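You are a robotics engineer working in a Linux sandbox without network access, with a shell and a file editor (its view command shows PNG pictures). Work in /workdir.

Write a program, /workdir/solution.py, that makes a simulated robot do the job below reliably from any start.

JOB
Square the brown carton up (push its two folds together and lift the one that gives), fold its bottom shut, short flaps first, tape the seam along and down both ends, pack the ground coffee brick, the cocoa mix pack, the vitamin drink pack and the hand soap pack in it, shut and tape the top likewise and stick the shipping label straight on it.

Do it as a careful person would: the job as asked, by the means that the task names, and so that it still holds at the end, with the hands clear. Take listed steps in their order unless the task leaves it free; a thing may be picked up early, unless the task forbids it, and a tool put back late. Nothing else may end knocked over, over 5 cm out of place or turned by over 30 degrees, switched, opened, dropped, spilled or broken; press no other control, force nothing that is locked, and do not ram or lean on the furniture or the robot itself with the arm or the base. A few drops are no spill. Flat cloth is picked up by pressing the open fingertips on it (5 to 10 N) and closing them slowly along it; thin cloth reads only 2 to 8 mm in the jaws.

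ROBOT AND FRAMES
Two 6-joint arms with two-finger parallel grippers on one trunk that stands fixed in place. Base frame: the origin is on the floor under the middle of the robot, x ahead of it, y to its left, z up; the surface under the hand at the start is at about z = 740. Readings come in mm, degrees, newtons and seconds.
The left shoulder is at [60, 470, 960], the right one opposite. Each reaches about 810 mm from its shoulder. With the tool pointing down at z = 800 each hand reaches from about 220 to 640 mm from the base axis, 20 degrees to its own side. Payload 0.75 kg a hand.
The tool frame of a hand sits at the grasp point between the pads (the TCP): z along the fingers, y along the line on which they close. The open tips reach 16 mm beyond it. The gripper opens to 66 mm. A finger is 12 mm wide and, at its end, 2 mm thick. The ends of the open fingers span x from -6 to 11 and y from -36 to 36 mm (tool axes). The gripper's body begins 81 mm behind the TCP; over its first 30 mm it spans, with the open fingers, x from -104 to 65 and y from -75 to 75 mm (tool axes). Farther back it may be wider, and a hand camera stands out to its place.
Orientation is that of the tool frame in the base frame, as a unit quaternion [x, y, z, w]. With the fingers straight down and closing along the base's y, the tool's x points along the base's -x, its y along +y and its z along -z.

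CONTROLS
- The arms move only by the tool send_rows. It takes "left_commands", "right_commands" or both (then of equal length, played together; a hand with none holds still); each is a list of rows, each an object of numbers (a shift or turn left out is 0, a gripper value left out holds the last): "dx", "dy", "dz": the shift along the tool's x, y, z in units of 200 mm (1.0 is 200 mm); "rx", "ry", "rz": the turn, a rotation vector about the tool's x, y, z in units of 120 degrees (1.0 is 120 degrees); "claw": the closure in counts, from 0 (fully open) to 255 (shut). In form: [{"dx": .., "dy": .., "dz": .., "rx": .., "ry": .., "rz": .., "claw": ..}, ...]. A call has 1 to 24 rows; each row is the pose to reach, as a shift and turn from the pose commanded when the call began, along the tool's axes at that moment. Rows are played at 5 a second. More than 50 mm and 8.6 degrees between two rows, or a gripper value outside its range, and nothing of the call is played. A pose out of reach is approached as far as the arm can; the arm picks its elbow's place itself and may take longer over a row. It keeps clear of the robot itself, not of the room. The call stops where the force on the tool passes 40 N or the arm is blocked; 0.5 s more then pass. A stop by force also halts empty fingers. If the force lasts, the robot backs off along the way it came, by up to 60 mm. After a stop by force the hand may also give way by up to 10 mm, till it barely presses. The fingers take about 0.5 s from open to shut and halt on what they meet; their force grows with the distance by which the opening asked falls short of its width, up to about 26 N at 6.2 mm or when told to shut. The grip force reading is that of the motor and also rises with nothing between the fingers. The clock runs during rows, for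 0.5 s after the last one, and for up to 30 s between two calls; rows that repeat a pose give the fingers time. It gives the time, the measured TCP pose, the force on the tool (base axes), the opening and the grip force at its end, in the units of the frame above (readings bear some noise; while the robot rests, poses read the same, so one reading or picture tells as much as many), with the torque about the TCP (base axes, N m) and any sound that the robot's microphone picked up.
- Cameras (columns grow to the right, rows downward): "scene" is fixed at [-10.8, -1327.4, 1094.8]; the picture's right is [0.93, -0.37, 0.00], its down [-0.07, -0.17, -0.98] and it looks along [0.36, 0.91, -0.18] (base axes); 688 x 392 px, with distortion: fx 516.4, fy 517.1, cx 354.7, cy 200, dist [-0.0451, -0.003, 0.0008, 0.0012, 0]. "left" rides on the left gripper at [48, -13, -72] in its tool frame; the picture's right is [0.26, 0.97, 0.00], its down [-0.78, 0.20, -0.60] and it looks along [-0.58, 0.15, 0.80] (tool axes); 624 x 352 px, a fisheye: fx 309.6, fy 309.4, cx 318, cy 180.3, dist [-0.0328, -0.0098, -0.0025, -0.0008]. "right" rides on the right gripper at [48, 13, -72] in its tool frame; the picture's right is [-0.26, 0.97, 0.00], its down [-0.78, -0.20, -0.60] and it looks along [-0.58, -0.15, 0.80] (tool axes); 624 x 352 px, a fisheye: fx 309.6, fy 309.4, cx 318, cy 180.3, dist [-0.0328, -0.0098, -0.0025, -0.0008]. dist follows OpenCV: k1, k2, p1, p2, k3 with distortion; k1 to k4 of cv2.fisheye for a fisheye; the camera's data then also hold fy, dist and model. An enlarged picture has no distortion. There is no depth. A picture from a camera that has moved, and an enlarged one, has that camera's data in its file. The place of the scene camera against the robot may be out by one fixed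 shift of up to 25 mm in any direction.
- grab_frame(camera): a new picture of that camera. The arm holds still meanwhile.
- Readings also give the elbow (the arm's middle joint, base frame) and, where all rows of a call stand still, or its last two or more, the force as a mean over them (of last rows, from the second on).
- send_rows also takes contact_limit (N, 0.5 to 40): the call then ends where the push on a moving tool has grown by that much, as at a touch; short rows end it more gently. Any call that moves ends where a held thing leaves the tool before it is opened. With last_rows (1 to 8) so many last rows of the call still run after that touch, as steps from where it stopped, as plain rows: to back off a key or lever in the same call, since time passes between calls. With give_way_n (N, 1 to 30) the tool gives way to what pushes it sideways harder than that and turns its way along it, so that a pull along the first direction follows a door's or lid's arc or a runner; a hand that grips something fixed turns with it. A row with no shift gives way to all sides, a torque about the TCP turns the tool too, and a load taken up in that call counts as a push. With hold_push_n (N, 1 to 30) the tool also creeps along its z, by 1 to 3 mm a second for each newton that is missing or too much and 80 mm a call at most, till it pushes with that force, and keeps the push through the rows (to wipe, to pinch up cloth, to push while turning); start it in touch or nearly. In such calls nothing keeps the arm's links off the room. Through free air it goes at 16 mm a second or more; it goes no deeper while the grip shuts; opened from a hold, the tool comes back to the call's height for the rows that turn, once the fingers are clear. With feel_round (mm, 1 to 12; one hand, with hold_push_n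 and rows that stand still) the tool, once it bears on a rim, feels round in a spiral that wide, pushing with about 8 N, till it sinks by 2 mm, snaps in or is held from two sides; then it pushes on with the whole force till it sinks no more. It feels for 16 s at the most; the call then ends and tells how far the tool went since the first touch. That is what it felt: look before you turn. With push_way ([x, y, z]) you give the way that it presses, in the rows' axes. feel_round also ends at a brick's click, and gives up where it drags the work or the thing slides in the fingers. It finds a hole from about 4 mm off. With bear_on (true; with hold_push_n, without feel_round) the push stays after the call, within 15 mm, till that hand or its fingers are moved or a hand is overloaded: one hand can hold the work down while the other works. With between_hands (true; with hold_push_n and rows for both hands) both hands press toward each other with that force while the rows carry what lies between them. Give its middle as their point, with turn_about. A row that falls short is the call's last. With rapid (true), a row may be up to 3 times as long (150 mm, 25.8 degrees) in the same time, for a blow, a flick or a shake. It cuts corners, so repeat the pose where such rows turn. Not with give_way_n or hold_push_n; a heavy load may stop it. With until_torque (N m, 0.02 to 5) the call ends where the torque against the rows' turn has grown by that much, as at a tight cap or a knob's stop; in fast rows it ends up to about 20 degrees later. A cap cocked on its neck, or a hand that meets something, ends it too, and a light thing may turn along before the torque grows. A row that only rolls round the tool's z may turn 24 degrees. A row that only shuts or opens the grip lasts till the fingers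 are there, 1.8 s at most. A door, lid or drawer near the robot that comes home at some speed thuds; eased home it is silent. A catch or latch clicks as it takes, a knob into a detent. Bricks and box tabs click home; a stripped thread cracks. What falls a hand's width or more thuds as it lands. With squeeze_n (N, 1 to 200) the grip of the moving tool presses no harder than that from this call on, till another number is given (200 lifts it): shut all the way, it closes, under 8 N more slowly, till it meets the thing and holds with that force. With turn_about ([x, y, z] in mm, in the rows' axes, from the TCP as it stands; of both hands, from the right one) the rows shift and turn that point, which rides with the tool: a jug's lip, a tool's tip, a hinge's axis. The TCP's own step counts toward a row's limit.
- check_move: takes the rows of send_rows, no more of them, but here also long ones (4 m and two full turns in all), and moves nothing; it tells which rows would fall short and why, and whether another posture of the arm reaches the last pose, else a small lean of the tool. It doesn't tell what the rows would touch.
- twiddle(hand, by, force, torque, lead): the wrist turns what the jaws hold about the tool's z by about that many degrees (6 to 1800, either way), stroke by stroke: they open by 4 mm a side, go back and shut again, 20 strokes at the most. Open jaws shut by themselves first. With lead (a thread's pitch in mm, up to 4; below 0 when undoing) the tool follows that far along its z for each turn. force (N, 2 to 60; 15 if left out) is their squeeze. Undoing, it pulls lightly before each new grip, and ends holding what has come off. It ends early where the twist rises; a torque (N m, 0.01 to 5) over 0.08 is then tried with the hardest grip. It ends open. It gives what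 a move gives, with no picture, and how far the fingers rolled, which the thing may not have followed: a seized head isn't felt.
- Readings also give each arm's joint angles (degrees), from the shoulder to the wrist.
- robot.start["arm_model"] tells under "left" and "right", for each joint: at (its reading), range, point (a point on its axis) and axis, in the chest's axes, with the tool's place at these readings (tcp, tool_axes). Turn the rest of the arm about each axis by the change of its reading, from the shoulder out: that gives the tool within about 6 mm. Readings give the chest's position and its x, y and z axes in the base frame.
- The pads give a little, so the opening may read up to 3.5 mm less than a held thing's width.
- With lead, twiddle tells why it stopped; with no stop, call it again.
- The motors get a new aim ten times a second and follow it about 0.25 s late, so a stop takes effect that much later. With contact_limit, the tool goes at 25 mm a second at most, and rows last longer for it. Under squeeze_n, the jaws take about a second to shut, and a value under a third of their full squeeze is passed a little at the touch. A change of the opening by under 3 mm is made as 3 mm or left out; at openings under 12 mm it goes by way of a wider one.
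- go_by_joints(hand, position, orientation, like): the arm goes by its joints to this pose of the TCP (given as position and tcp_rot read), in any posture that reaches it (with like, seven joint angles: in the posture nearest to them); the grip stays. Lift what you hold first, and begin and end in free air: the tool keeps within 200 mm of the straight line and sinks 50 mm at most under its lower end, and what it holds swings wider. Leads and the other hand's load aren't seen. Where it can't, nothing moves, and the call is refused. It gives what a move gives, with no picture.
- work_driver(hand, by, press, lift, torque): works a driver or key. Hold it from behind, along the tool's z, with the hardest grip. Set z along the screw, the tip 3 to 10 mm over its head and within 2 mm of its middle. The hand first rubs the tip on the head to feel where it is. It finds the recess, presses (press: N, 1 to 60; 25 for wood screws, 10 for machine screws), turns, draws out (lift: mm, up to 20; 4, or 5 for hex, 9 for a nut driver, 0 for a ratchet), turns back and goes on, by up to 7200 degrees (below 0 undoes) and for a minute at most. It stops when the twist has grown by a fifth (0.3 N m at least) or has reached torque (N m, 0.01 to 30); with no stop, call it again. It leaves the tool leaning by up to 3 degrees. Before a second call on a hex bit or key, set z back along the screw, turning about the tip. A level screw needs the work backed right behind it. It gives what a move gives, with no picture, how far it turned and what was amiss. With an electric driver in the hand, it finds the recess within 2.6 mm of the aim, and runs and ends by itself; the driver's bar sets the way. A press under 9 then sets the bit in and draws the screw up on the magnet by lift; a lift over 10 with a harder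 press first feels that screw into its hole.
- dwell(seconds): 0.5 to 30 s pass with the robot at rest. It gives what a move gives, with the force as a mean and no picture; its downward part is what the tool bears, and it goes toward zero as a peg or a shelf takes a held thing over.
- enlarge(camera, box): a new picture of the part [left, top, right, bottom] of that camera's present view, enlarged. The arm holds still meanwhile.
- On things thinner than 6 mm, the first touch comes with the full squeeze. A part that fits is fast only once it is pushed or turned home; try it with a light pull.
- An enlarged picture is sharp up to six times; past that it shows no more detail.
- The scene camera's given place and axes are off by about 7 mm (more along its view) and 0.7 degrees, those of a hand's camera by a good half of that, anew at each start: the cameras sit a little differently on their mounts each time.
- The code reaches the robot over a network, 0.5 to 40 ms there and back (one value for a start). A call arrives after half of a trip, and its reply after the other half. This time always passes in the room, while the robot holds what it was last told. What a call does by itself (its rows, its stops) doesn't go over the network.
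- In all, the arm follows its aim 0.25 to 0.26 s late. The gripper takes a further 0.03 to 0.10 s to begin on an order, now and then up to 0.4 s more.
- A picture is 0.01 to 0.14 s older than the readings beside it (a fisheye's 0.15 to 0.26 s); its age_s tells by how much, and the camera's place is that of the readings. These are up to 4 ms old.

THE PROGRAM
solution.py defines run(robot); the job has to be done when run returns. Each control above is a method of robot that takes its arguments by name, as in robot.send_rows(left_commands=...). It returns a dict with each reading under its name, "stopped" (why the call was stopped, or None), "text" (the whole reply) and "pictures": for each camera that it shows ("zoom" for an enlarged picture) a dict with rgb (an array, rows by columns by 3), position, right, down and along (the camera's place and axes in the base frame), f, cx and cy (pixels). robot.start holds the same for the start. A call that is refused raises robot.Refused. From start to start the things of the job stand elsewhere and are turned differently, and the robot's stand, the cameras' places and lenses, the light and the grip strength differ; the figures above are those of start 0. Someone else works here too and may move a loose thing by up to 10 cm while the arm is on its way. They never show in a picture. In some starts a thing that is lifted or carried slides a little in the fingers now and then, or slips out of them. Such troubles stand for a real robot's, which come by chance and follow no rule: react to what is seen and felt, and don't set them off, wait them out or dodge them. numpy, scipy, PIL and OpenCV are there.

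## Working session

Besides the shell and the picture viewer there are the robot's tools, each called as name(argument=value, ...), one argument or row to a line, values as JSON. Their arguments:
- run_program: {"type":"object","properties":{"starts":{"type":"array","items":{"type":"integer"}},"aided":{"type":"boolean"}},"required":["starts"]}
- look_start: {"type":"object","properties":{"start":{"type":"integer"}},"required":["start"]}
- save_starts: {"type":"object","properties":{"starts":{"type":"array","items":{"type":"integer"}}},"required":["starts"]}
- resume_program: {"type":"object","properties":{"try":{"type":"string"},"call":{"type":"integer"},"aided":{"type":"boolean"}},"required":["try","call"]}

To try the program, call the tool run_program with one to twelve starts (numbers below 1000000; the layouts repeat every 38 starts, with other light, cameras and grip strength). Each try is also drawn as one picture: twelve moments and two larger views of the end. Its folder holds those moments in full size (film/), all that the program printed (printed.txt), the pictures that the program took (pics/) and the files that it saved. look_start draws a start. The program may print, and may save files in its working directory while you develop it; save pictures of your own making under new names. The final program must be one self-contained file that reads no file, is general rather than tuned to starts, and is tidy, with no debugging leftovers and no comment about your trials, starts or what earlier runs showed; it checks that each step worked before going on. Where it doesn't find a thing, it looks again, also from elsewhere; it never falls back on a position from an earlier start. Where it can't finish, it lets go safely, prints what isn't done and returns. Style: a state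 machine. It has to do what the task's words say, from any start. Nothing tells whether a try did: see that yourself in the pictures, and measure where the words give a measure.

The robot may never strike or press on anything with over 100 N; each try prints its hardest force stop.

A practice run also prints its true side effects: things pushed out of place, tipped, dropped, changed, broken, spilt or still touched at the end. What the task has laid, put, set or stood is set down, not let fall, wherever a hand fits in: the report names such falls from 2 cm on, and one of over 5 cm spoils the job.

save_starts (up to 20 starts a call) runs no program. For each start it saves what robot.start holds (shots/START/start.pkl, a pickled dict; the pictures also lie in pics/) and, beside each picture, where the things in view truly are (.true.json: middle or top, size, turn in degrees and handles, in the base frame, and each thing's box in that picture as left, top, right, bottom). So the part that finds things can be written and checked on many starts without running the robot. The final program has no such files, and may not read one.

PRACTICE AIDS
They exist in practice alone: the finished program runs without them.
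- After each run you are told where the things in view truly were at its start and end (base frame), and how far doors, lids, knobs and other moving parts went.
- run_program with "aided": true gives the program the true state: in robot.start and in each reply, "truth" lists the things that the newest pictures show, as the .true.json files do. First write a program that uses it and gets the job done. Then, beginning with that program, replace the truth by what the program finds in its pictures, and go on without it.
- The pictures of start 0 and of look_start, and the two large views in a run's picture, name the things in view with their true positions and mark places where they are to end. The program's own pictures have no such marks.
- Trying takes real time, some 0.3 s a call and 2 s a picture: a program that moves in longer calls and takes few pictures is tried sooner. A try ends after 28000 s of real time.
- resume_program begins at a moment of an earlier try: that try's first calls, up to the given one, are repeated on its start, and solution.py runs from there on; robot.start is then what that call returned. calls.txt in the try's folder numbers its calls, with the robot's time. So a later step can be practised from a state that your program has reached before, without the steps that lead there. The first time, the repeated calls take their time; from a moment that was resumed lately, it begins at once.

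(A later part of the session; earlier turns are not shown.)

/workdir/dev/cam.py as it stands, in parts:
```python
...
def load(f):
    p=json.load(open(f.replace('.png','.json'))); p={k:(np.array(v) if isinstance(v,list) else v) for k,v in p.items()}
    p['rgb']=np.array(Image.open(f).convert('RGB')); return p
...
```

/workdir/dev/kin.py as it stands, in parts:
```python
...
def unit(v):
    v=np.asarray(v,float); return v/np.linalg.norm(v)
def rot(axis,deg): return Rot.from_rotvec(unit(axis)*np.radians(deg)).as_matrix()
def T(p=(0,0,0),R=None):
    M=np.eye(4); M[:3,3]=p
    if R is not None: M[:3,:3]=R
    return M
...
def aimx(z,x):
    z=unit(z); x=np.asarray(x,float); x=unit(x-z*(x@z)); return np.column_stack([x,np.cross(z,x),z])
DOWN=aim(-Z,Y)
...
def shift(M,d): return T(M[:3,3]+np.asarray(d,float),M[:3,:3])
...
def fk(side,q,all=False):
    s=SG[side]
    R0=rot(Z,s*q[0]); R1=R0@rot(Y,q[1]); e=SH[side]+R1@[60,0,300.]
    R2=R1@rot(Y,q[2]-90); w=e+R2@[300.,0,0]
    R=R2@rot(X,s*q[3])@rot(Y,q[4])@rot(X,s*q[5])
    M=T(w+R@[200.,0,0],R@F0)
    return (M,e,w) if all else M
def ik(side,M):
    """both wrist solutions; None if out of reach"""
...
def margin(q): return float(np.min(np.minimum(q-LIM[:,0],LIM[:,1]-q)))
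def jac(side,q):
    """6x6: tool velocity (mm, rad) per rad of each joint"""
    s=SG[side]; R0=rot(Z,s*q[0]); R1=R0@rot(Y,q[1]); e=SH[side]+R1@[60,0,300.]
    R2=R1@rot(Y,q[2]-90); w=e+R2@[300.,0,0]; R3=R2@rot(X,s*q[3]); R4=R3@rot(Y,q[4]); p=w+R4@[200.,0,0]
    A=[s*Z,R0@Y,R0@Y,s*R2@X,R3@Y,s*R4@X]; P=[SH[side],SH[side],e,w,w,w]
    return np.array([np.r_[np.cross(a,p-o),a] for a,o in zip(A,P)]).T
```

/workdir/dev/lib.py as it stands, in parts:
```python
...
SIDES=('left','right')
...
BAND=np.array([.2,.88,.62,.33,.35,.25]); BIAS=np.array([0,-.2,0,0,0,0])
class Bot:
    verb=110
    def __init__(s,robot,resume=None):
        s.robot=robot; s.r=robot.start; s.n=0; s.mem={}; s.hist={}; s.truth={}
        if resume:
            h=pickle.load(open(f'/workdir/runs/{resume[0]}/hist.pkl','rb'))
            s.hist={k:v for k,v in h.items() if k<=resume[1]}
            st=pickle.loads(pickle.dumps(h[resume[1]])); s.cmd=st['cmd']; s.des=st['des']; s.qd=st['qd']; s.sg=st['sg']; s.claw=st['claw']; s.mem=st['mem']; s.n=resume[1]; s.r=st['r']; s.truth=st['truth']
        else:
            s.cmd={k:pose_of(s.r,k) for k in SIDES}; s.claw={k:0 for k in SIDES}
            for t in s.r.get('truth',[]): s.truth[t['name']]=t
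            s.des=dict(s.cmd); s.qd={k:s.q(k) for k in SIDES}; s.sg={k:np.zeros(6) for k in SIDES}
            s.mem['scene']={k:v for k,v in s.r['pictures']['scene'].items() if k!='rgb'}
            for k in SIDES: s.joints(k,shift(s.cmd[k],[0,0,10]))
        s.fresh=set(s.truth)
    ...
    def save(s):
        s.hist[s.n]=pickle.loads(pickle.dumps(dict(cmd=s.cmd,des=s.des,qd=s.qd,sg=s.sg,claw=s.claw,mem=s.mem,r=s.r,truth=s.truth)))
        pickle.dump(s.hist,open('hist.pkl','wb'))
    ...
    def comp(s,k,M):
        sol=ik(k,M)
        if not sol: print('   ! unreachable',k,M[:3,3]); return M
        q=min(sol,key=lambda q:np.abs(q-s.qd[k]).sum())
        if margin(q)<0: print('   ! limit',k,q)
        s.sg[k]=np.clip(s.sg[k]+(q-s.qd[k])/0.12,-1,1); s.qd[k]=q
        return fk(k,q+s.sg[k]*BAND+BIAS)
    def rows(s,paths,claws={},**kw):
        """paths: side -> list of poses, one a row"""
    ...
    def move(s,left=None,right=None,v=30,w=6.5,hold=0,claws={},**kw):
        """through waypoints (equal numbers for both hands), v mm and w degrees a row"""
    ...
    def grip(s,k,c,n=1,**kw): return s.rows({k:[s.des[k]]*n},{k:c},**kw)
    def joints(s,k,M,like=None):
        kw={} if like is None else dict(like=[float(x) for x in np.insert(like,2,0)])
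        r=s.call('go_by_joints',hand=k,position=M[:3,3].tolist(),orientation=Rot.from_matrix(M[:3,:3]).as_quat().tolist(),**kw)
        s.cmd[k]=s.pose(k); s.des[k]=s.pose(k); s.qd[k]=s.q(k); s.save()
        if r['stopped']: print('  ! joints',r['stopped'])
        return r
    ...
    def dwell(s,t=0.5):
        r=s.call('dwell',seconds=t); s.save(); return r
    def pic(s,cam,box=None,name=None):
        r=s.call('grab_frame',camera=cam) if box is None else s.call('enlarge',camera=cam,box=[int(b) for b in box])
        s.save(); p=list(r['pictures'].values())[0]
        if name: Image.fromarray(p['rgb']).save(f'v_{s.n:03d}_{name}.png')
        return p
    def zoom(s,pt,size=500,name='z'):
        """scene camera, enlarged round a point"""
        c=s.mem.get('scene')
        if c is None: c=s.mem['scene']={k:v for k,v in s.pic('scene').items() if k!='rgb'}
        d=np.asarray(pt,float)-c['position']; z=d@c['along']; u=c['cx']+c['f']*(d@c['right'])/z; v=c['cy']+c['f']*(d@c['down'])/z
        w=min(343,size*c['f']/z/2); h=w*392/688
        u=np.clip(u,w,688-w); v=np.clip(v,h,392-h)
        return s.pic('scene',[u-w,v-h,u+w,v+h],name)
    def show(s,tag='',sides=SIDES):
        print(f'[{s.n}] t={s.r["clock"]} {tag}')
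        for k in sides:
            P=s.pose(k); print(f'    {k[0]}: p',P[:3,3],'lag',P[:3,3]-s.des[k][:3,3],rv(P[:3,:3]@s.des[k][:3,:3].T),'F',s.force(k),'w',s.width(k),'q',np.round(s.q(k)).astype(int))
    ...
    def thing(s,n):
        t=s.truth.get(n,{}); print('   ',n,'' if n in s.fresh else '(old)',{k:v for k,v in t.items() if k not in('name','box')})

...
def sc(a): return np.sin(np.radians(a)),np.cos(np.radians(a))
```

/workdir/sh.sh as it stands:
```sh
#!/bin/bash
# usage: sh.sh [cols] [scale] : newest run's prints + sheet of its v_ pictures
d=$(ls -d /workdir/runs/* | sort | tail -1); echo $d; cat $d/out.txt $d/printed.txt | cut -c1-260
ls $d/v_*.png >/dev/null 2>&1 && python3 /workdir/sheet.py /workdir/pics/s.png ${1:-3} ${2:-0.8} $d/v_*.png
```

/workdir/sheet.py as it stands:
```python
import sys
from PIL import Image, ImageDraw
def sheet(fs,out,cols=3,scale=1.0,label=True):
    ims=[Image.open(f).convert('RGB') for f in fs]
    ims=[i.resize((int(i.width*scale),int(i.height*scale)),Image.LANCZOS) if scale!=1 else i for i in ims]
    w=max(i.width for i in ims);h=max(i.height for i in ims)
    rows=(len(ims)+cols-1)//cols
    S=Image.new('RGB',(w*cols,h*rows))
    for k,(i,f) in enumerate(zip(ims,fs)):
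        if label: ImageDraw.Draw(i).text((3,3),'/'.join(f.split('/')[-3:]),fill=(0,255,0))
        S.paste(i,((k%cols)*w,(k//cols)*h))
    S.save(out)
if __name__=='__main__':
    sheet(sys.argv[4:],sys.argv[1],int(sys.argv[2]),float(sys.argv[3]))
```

View /workdir/pics/s.png

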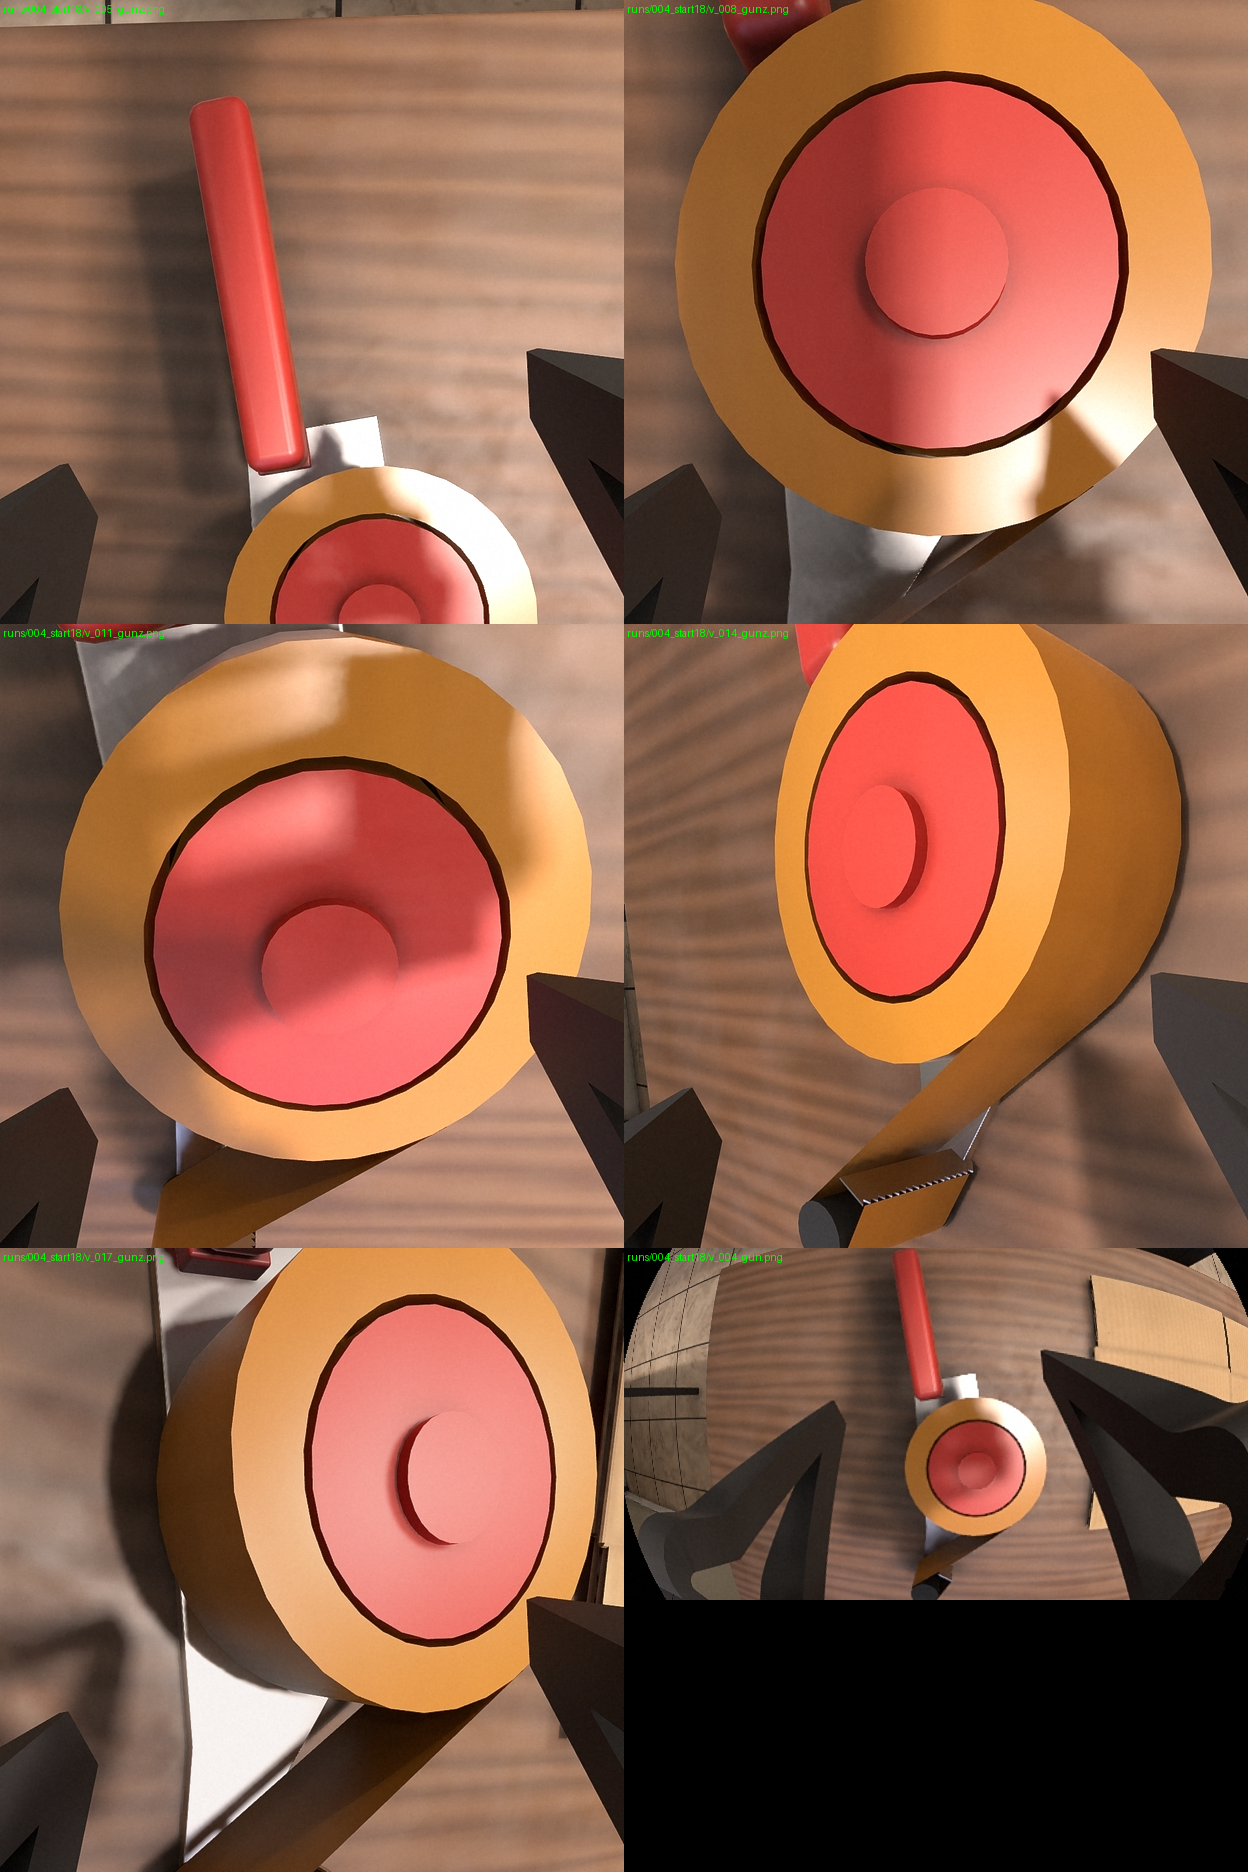

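```bash
cd /workdir; python3 - <<'E'
import re
s=open('dev/lib.py').read()
s=s.replace("class Bot:\n","KJ=np.array([2.8,4.5,4.3,0.9,1.45,0.25])\nclass Bot:\n")
s=s.replace("s.robot=robot; s.r=robot.start;","s.push={k:[] for k in SIDES}; s.robot=robot; s.r=robot.start;")
s=s.replace("        return fk(k,q+s.sg[k]*BAND+BIAS)\n","""        W=np.zeros(6)
        for F,p in s.push[k]: W+=np.r_[F,np.cross(M[:3,:3]@np.asarray(p,float),F)]
        return fk(k,q+s.sg[k]*BAND+BIAS+jac(k,q).T@W/1000/KJ)
""")
s+='''
def gunframe(t):
    """truth -> frame at the roller's middle (x=u, y=w, z=n); gun lying on its side"""
    R=rot(Z,t['yaw']); return T(np.array(t['centre'])+R@[142,-51,0],R)
def gunat(p,d,alpha,up=Z):
    d=unit(d); s,c=sc(alpha); u=-(c*d+s*up); w=-(s*d-c*up)
    return T(p,np.column_stack([u,w,np.cross(u,w)]))
'''
open('dev/lib.py','w').write(s)
E
cat > dev/exp.py <<'E'
from lib import *
def run(robot):
    b=Bot(robot); b.verb=160
    G=gunframe(dict(centre=[439,-526,769.],yaw=10)); lam=35; s,c=sc(lam)
    H=T([-48-142,34,0],aimx([s,0,-c],X)); b.mem['H']=H
    M=G@H
    print(ik('right',M))
    b.joints('right',shift(M,[0,0,120]))
    b.move(right=shift(M,[0,0,50])); b.pic('right',name='r')
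    b.move(right=M,v=15); b.show('at',['right']); b.pic('right',name='r'); b.zoom(M[:3,3],450)
    b.grip('right',255); b.show('shut',['right']); b.pic('right',name='r'); b.thing('red tape gun')
    b.move(right=shift(M,[0,0,100]),v=15,hold=3); b.show('up',['right']); print(b.r['right_ft_torque'],b.r['right_grip_force']); b.pic('right',name='r'); b.thing('red tape gun')
    b.zoom(M[:3,3]+[0,0,60],450)
    G2=gunat([420,-340,900],Y,70); print(ik('right',G2@H))
    b.move(right=[shift(M,[0,0,250]),G2@H],hold=3); b.show('vert',['right']); print(b.r['right_ft_torque']); b.pic('right',name='r'); b.thing('red tape gun')
    b.pic('scene',name='s')
E
```

```text
(no output)
```

run_program(
  starts=[18],
  aided=true,
)

```text
start 18: the program ran to its end; ended at 15 s after 17 calls; force stops 0; side effects: wj gun is still touched; picture: runs/014_start18/film.png
truly, at the start (base frame, mm): brown carton middle [420.0, -135.0, 742.0], turned -90.0 degrees; ground coffee brick middle [335.0, 60.0, 760.0], turned 0.0 degrees; brown carton inside top [375.0, -135.0, 818.0], turned -90.0 degrees; cocoa mix pack middle [321.0, 220.0, 758.0], turned 137.0 degrees; vitamin drink pack middle [428.0, 107.0, 755.0], turned -84.0 degrees; hand soap pack middle [451.0, 198.0, 755.0], turned 174.0 degrees; shipping label middle [545.0, 100.0, 815.0], turned -90.0 degrees; brown carton front bottom flap middle [331.0, -135.0, 742.0], turned to 0.0 degrees (shut 90.0, open 0.0); brown carton left bottom flap middle [335.0, -100.0, 748.0], turned to 0.0 degrees (shut 90.0, open 0.0); label feeder middle [571.0, 100.0, 777.0], turned -90.0 degrees; brown carton left wall middle [420.0, -100.0, 748.0], turned to 2.0 degrees (shut 90.0, open 0.0); brown carton back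 bottom flap middle [331.0, -285.0, 751.0], turned to 0.0 degrees (shut 90.0, open 0.0); brown carton back wall middle [420.0, -285.0, 751.0], turned to 178.0 degrees (shut 90.0, open 0.0); brown carton right bottom flap middle [335.0, -320.0, 744.0], turned to -0.0 degrees (shut 90.0, open 0.0); brown carton left top flap middle [505.0, -100.0, 748.0], turned to 0.0 degrees (shut 90.0, open 0.0); brown carton front top flap middle [509.0, -135.0, 742.0], turned to 0.0 degrees (shut 90.0, open 0.0)
truly, at the end (base frame, mm): brown carton middle [420.0, -135.0, 742.0], turned -90.0 degrees; ground coffee brick middle [335.0, 60.0, 760.0], turned 0.0 degrees; brown carton inside top [375.0, -135.0, 818.0], turned -90.0 degrees; cocoa mix pack middle [321.0, 220.0, 758.0], turned 137.0 degrees; vitamin drink pack middle [428.0, 107.0, 755.0], turned -84.0 degrees; hand soap pack middle [451.0, 198.0, 755.0], turned 174.0 degrees; shipping label middle [545.0, 100.0, 815.0], turned -90.0 degrees; red tape gun middle [457.0, -497.0, 1025.0], turned -11.0 degrees; label feeder middle [571.0, 100.0, 777.0], turned -90.0 degrees; brown carton right wall middle [420.0, -320.0, 744.0], turned to 2.0 degrees (shut 90.0, open 0.0); brown carton right bottom flap middle [335.0, -320.0, 744.0], turned to -0.0 degrees (shut 90.0, open 0.0); brown carton back wall middle [420.0, -285.0, 751.0], turned to 178.0 degrees (shut 90.0, open 0.0); brown carton back bottom flap middle [331.0, -285.0, 751.0], turned to 0.0 degrees (shut 90.0, open 0.0); brown carton right top flap middle [505.0, -320.0, 744.0], turned to -0.0 degrees (shut 90.0, open 0.0); brown carton back top flap middle [509.0, -285.0, 751.0], turned to 0.0 degrees (shut 90.0, open 0.0); brown carton left wall middle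 [420.0, -100.0, 748.0], turned to 2.0 degrees (shut 90.0, open 0.0)
truly, parts that move: brown carton front bottom flap turns from 90 (shut) to 0 (open) degrees: 0 at the start, 0 to 0 on the way, 0 at the end; brown carton left bottom flap turns from 90 (shut) to 0 (open) degrees: 0 at the start, 0 to 0 on the way, 0 at the end; brown carton left wall turns from 90 (shut) to 0 (open) degrees: 2 at the start, 2 to 2 on the way, 2 at the end; brown carton back bottom flap turns from 90 (shut) to 0 (open) degrees: 0 at the start, 0 to 0 on the way, 0 at the end; brown carton back wall turns from 90 (shut) to 0 (open) degrees: 178 at the start, 178 to 178 on the way, 178 at the end; brown carton right bottom flap turns from 90 (shut) to 0 (open) degrees: -0 at the start, -0 to -0 on the way, -0 at the end; brown carton left top flap turns from 90 (shut) to 0 (open) degrees: 0 at the start, 0 to 0 on the way, 0 at the end; brown carton front top flap turns from 90 (shut) to 0 (open) degrees: 0 at the start, 0 to 0 on the way, 0 at the end
```

```bash
cd /workdir; ./sh.sh 3 0.8
```

```text
/workdir/runs/014_start18
[array([-24.5,  20.2, 143.6, 124.7,  23.3,  23.6]), array([ -24.5,   20.2,  143.6,  -55.3,  -23.3, -156.4])]
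[6] t=6.5 at
    r: p [ 395.9 -554.5  772.9] lag [ 1.2 -3.4  3.9] [-0.3 -0.3 -1.2] F [-2.6  0.8  2.4] w 65.9 q [-24  20 144 126  23  23]
[9] t=8.1 shut
    r: p [ 397.6 -555.4  773.4] lag [ 2.9 -4.3  4.4] [-0.4 -0.8 -1.6] F [-2.   0.9  2.9] w 22.2 q [-24  20 144 128  23  22]
    red tape gun  {'centre': [440.0, -523.0, 769.0], 'size': [307.0, 125.0, 58.0], 'yaw': 9.0, 'tilt': 1, 'foot_top_z': [740.0, 799.0], 'handles': [[350.0, -555.0, 769.0]]}
[11] t=10.9 up
    r: p [ 393.1 -551.7  869.4] lag [-1.6 -0.6  0.4] [-0.3 -0.1 -0.2] F [ 0.3  0.4 -6.2] w 21.8 q [-24  -2 142  63  21  90]
[-0.21, 0.34, -0.06] 33.0
    red tape gun  {'centre': [443.0, -529.0, 845.0], 'size': [307.0, 125.0, 58.0], 'yaw': 8.0, 'tilt': 25, 'foot_top_z': [750.0, 940.0], 'handles': [[362.0, -559.0, 885.0]]}
[array([ 45.9, -13.3, 116.3, -59.4,  57.3,  60.8]), array([  45.9,  -13.3,  116.3,  120.6,  -57.3, -119.2])]
   ! limit right [-14.7 -26.2 131.1  33.6  39.  178.2]
   ! 14 ['right hand out of reach, approached as far as the arm can: row 12 (row 12: joint 6 at its end (1 is at the shoulder); short by 5.0 mm and 3.0 degrees)']
   ! 15 ['right hand out of reach, approached as far as the arm can: row 1 (row 1: joint 6 at its end (1 is at the shoulder); short by 5.0 mm and 3.0 degrees)']
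[15] t=15.0 vert
    r: p [ 393.7 -490.  1029.8] lag [ -26.3 -183.   -60.4] [-90.4   7.5  90.4] F [ 4.6 -1.1 -3. ] w 21.8 q [-16 -27 133  36  39 175]
[0.06, 0.51, 0.1]
    red tape gun  {'centre': [457.0, -497.0, 1025.0], 'size': [307.0, 125.0, 58.0], 'yaw': -11.0, 'tilt': 35, 'foot_top_z': [924.0, 1127.0], 'handles': [[365.0, -494.0, 1046.0]]}
```

View /workdir/pics/s.png

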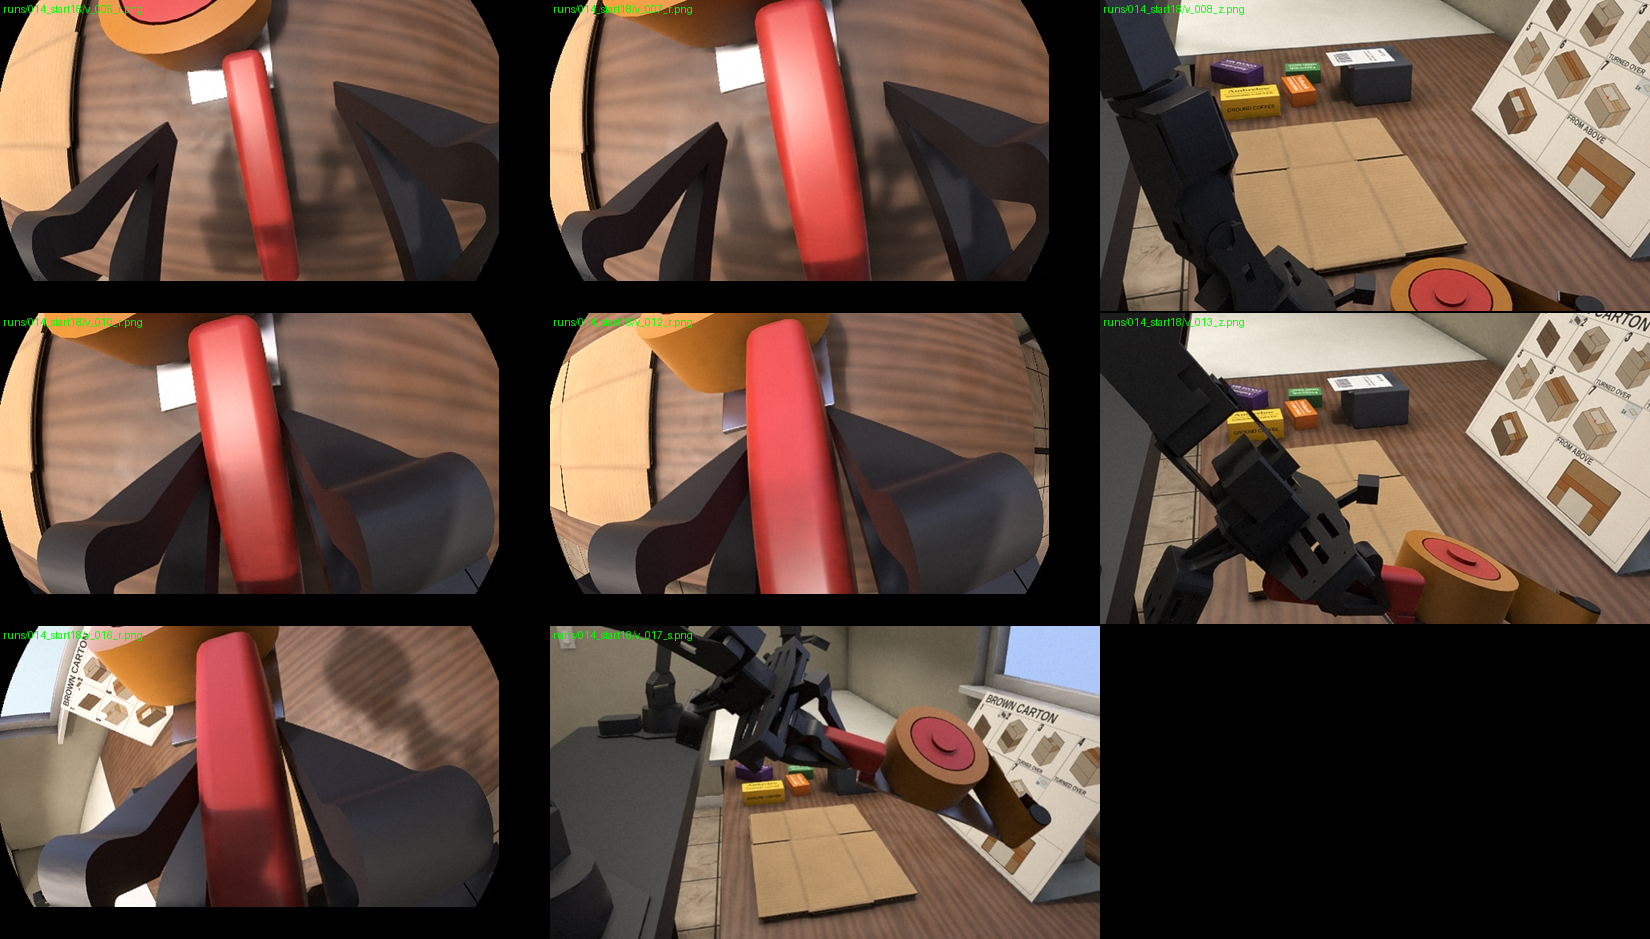

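```bash
cd /workdir
python3 sheet.py pics/s.png 4 0.62 $(for i in $(seq 0 19); do echo shots/$i/pics/000_scene.png; done); python3 -c "
import cv2,scipy,numpy;print(cv2.__version__,scipy.__version__,numpy.__version__,hasattr(cv2,'SIFT_create'))"
```

```text
4.12.0 1.16.1 2.3.5 True
```

View /workdir/pics/s.png

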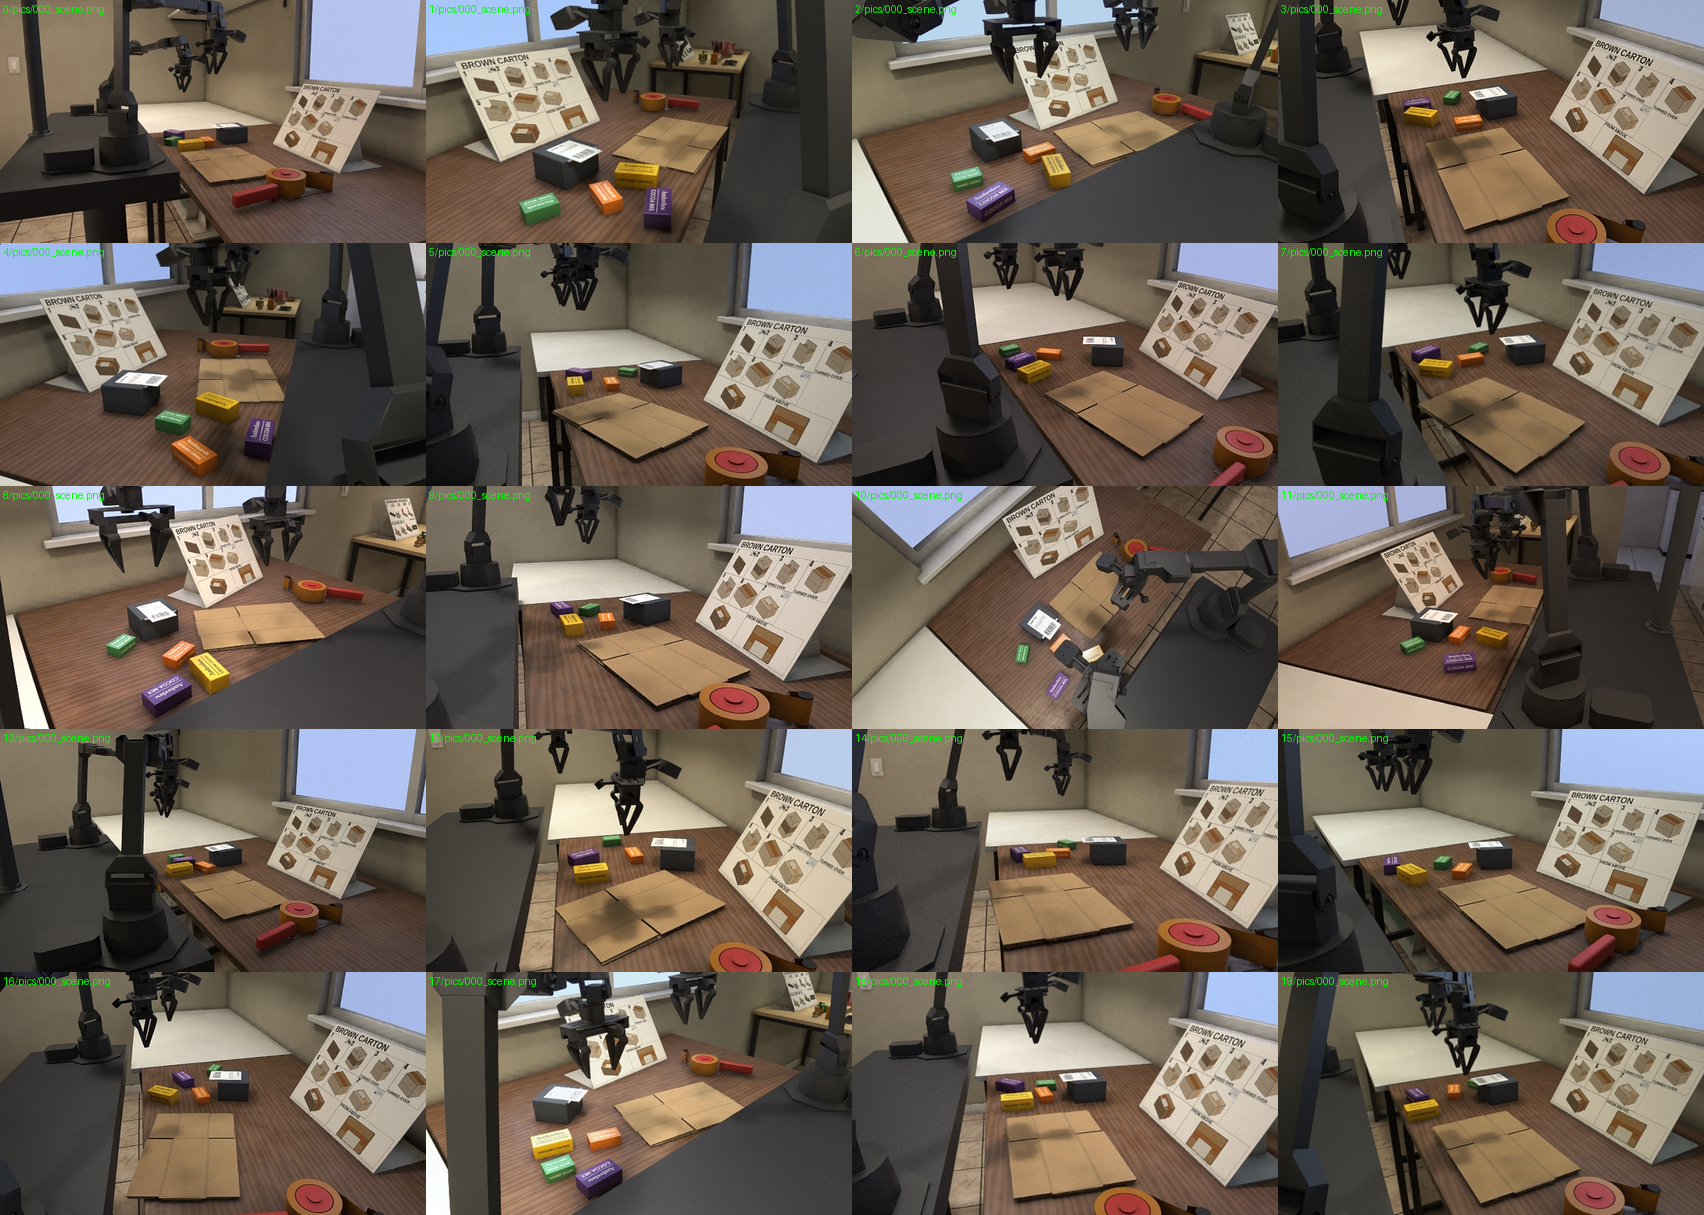

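```bash
cd /workdir; cat >> dev/kin.py <<'E'
def _cam(s):
    R=np.array([[.26*s,.97,0],[-.78,.2*s,-.6],[-.58,.15*s,.8]]).T; u,_,v=np.linalg.svd(R); return T([48,-13*s,-72],u@v)
CAM={'left':_cam(1),'right':_cam(-1)}
def look(side,target,along,roll,dist):
    """tool pose whose camera looks at target along a direction; roll: azimuth of tool x"""
    a=unit(along); x=rot(Z,roll)@X; C=CAM[side][:3,:3]
    A=aimx(a,x); B=aimx(C[:,2],X); R=A@B.T
    return T(np.asarray(target,float)-a*dist-R@CAM[side][:3,3],R)
E
cat > dev/exp.py <<'E'
from lib import *
def run(robot):
    b=Bot(robot); b.verb=160; rng=np.random.default_rng(1); log=[]
    c=np.array([420,-200,750.])
    park={'left':T([300,450,1050],DOWN),'right':T([250,-650,1050],DOWN)}
    for k in SIDES: b.joints(k,park[k])
    for k in SIDES:
        P=[]
        while len(P)<30:
            al=rot(Z,rng.uniform(0,360))@rot(Y,rng.uniform(0,50))@-Z
            M=look(k,c+rng.uniform(-40,40,3)*[1,1,0],al,rng.uniform(0,360),rng.uniform(260,420))
            sol=[q for q in ik(k,M) if margin(q)>8]
            if not sol or M[2,3]<900 or M[0,3]>520 or M[0,3]<230 or M[2,2]>-0.1: continue
            q=sol[rng.integers(len(sol))]
            _,e,w=fk(k,q,True)
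            if w[0]>520 or w[2]<1020: continue
            P.append((q,M))
        q=b.q(k)
        while P:
            i=min(range(len(P)),key=lambda i:np.abs(P[i][0]-q).max()); q,M=P.pop(i)
            try: b.joints(k,M,like=q)
            except robot.Refused as e: print(str(e)[:100]); continue
            b.dwell(); p=b.pic(k); log.append(dict(k=k,r=b.r,p=p,qc=q))
            if len(P)%10==0:
                for d in ([0,0,1],[0,0,-1],[0,1,0],[0,-1,0]):
                    b.move(**{k:[shift(M,np.array(d)*25),M]},hold=2); p=b.pic(k); log.append(dict(k=k,r=b.r,p=p,qc=q))
        b.joints(k,park[k])
    pickle.dump(log,open('log.pkl','wb'))
E
```

```text
(no output)
```

run_program(
  starts=[18],
  aided=true,
)

```text
start 18: the program ran to its end; ended at 211 s after 234 calls; force stops 0; side effects: none; picture: runs/015_start18/film.png
truly, at the start (base frame, mm): brown carton middle [420.0, -135.0, 742.0], turned -90.0 degrees; ground coffee brick middle [335.0, 60.0, 760.0], turned 0.0 degrees; brown carton inside top [375.0, -135.0, 818.0], turned -90.0 degrees; cocoa mix pack middle [321.0, 220.0, 758.0], turned 137.0 degrees; vitamin drink pack middle [428.0, 107.0, 755.0], turned -84.0 degrees; hand soap pack middle [451.0, 198.0, 755.0], turned 174.0 degrees; shipping label middle [545.0, 100.0, 815.0], turned -90.0 degrees; brown carton front bottom flap middle [331.0, -135.0, 742.0], turned to 0.0 degrees (shut 90.0, open 0.0); brown carton left bottom flap middle [335.0, -100.0, 748.0], turned to 0.0 degrees (shut 90.0, open 0.0); label feeder middle [571.0, 100.0, 777.0], turned -90.0 degrees; brown carton left wall middle [420.0, -100.0, 748.0], turned to 2.0 degrees (shut 90.0, open 0.0); brown carton back bottom flap middle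 [331.0, -285.0, 751.0], turned to 0.0 degrees (shut 90.0, open 0.0); brown carton back wall middle [420.0, -285.0, 751.0], turned to 178.0 degrees (shut 90.0, open 0.0); brown carton right bottom flap middle [335.0, -320.0, 744.0], turned to -0.0 degrees (shut 90.0, open 0.0); brown carton left top flap middle [505.0, -100.0, 748.0], turned to 0.0 degrees (shut 90.0, open 0.0); brown carton front top flap middle [509.0, -135.0, 742.0], turned to 0.0 degrees (shut 90.0, open 0.0)
truly, at the end (base frame, mm): brown carton middle [420.0, -135.0, 742.0], turned -90.0 degrees; ground coffee brick middle [335.0, 60.0, 760.0], turned 0.0 degrees; brown carton inside top [375.0, -135.0, 818.0], turned -90.0 degrees; cocoa mix pack middle [321.0, 220.0, 758.0], turned 137.0 degrees; vitamin drink pack middle [428.0, 107.0, 755.0], turned -84.0 degrees; hand soap pack middle [451.0, 198.0, 755.0], turned 174.0 degrees; shipping label middle [545.0, 100.0, 815.0], turned -90.0 degrees; red tape gun middle [439.0, -526.0, 769.0], turned 10.0 degrees
truly, parts that move: brown carton front bottom flap turns from 90 (shut) to 0 (open) degrees: 0 at the start, 0 to 0 on the way, 0 at the end; brown carton left bottom flap turns from 90 (shut) to 0 (open) degrees: 0 at the start, 0 to 0 on the way, 0 at the end; brown carton left wall turns from 90 (shut) to 0 (open) degrees: 2 at the start, 2 to 2 on the way, 2 at the end; brown carton back bottom flap turns from 90 (shut) to 0 (open) degrees: 0 at the start, 0 to 0 on the way, 0 at the end; brown carton back wall turns from 90 (shut) to 0 (open) degrees: 178 at the start, 178 to 178 on the way, 178 at the end; brown carton right bottom flap turns from 90 (shut) to 0 (open) degrees: -0 at the start, -0 to -0 on the way, -0 at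 the end; brown carton left top flap turns from 90 (shut) to 0 (open) degrees: 0 at the start, 0 to 0 on the way, 0 at the end; brown carton front top flap turns from 90 (shut) to 0 (open) degrees: 0 at the start, 0 to 0 on the way, 0 at the end
```

```bash
cd /workdir; ./sh.sh; python3 - <<'E'
import pickle,numpy as np,glob
from PIL import Image
d=sorted(glob.glob('runs/*'))[-1]
L=pickle.load(open(d+'/log.pkl','rb')); print(len(L), {k:v for k,v in L[0]['p'].items() if k!='rgb'})
ims=[np.array(Image.fromarray(l['p']['rgb']).resize((312,176))) for l in L[::3]][:25]
ims+=[ims[0]*0]*(25-len(ims))
Image.fromarray(np.vstack([np.hstack(ims[i:i+5]) for i in range(0,25,5)])).save('pics/s.png')
E
```

```text
/workdir/runs/015_start18
   ! unreachable left [359.4 -64.7 954.5]
   ! 117 ['left hand out of reach, approached as far as the arm can: row 1 (row 1: the arm is stretched; short by 13.0 mm and 0.0 degrees)']
84 {'position': array([ 256.7,  -45.5, 1025.7]), 'right': array([-0.2055,  0.884 , -0.4198]), 'down': array([0.9073, 0.3328, 0.2567]), 'along': array([ 0.3667, -0.3282, -0.8705]), 'f': 309.6, 'cx': 318.0, 'cy': 180.3, 'fy': 309.4, 'dist': array([-0.0328, -0.0098, -0.0025, -0.0008]), 'model': 'fisheye', 'age_s': 0.202}
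```

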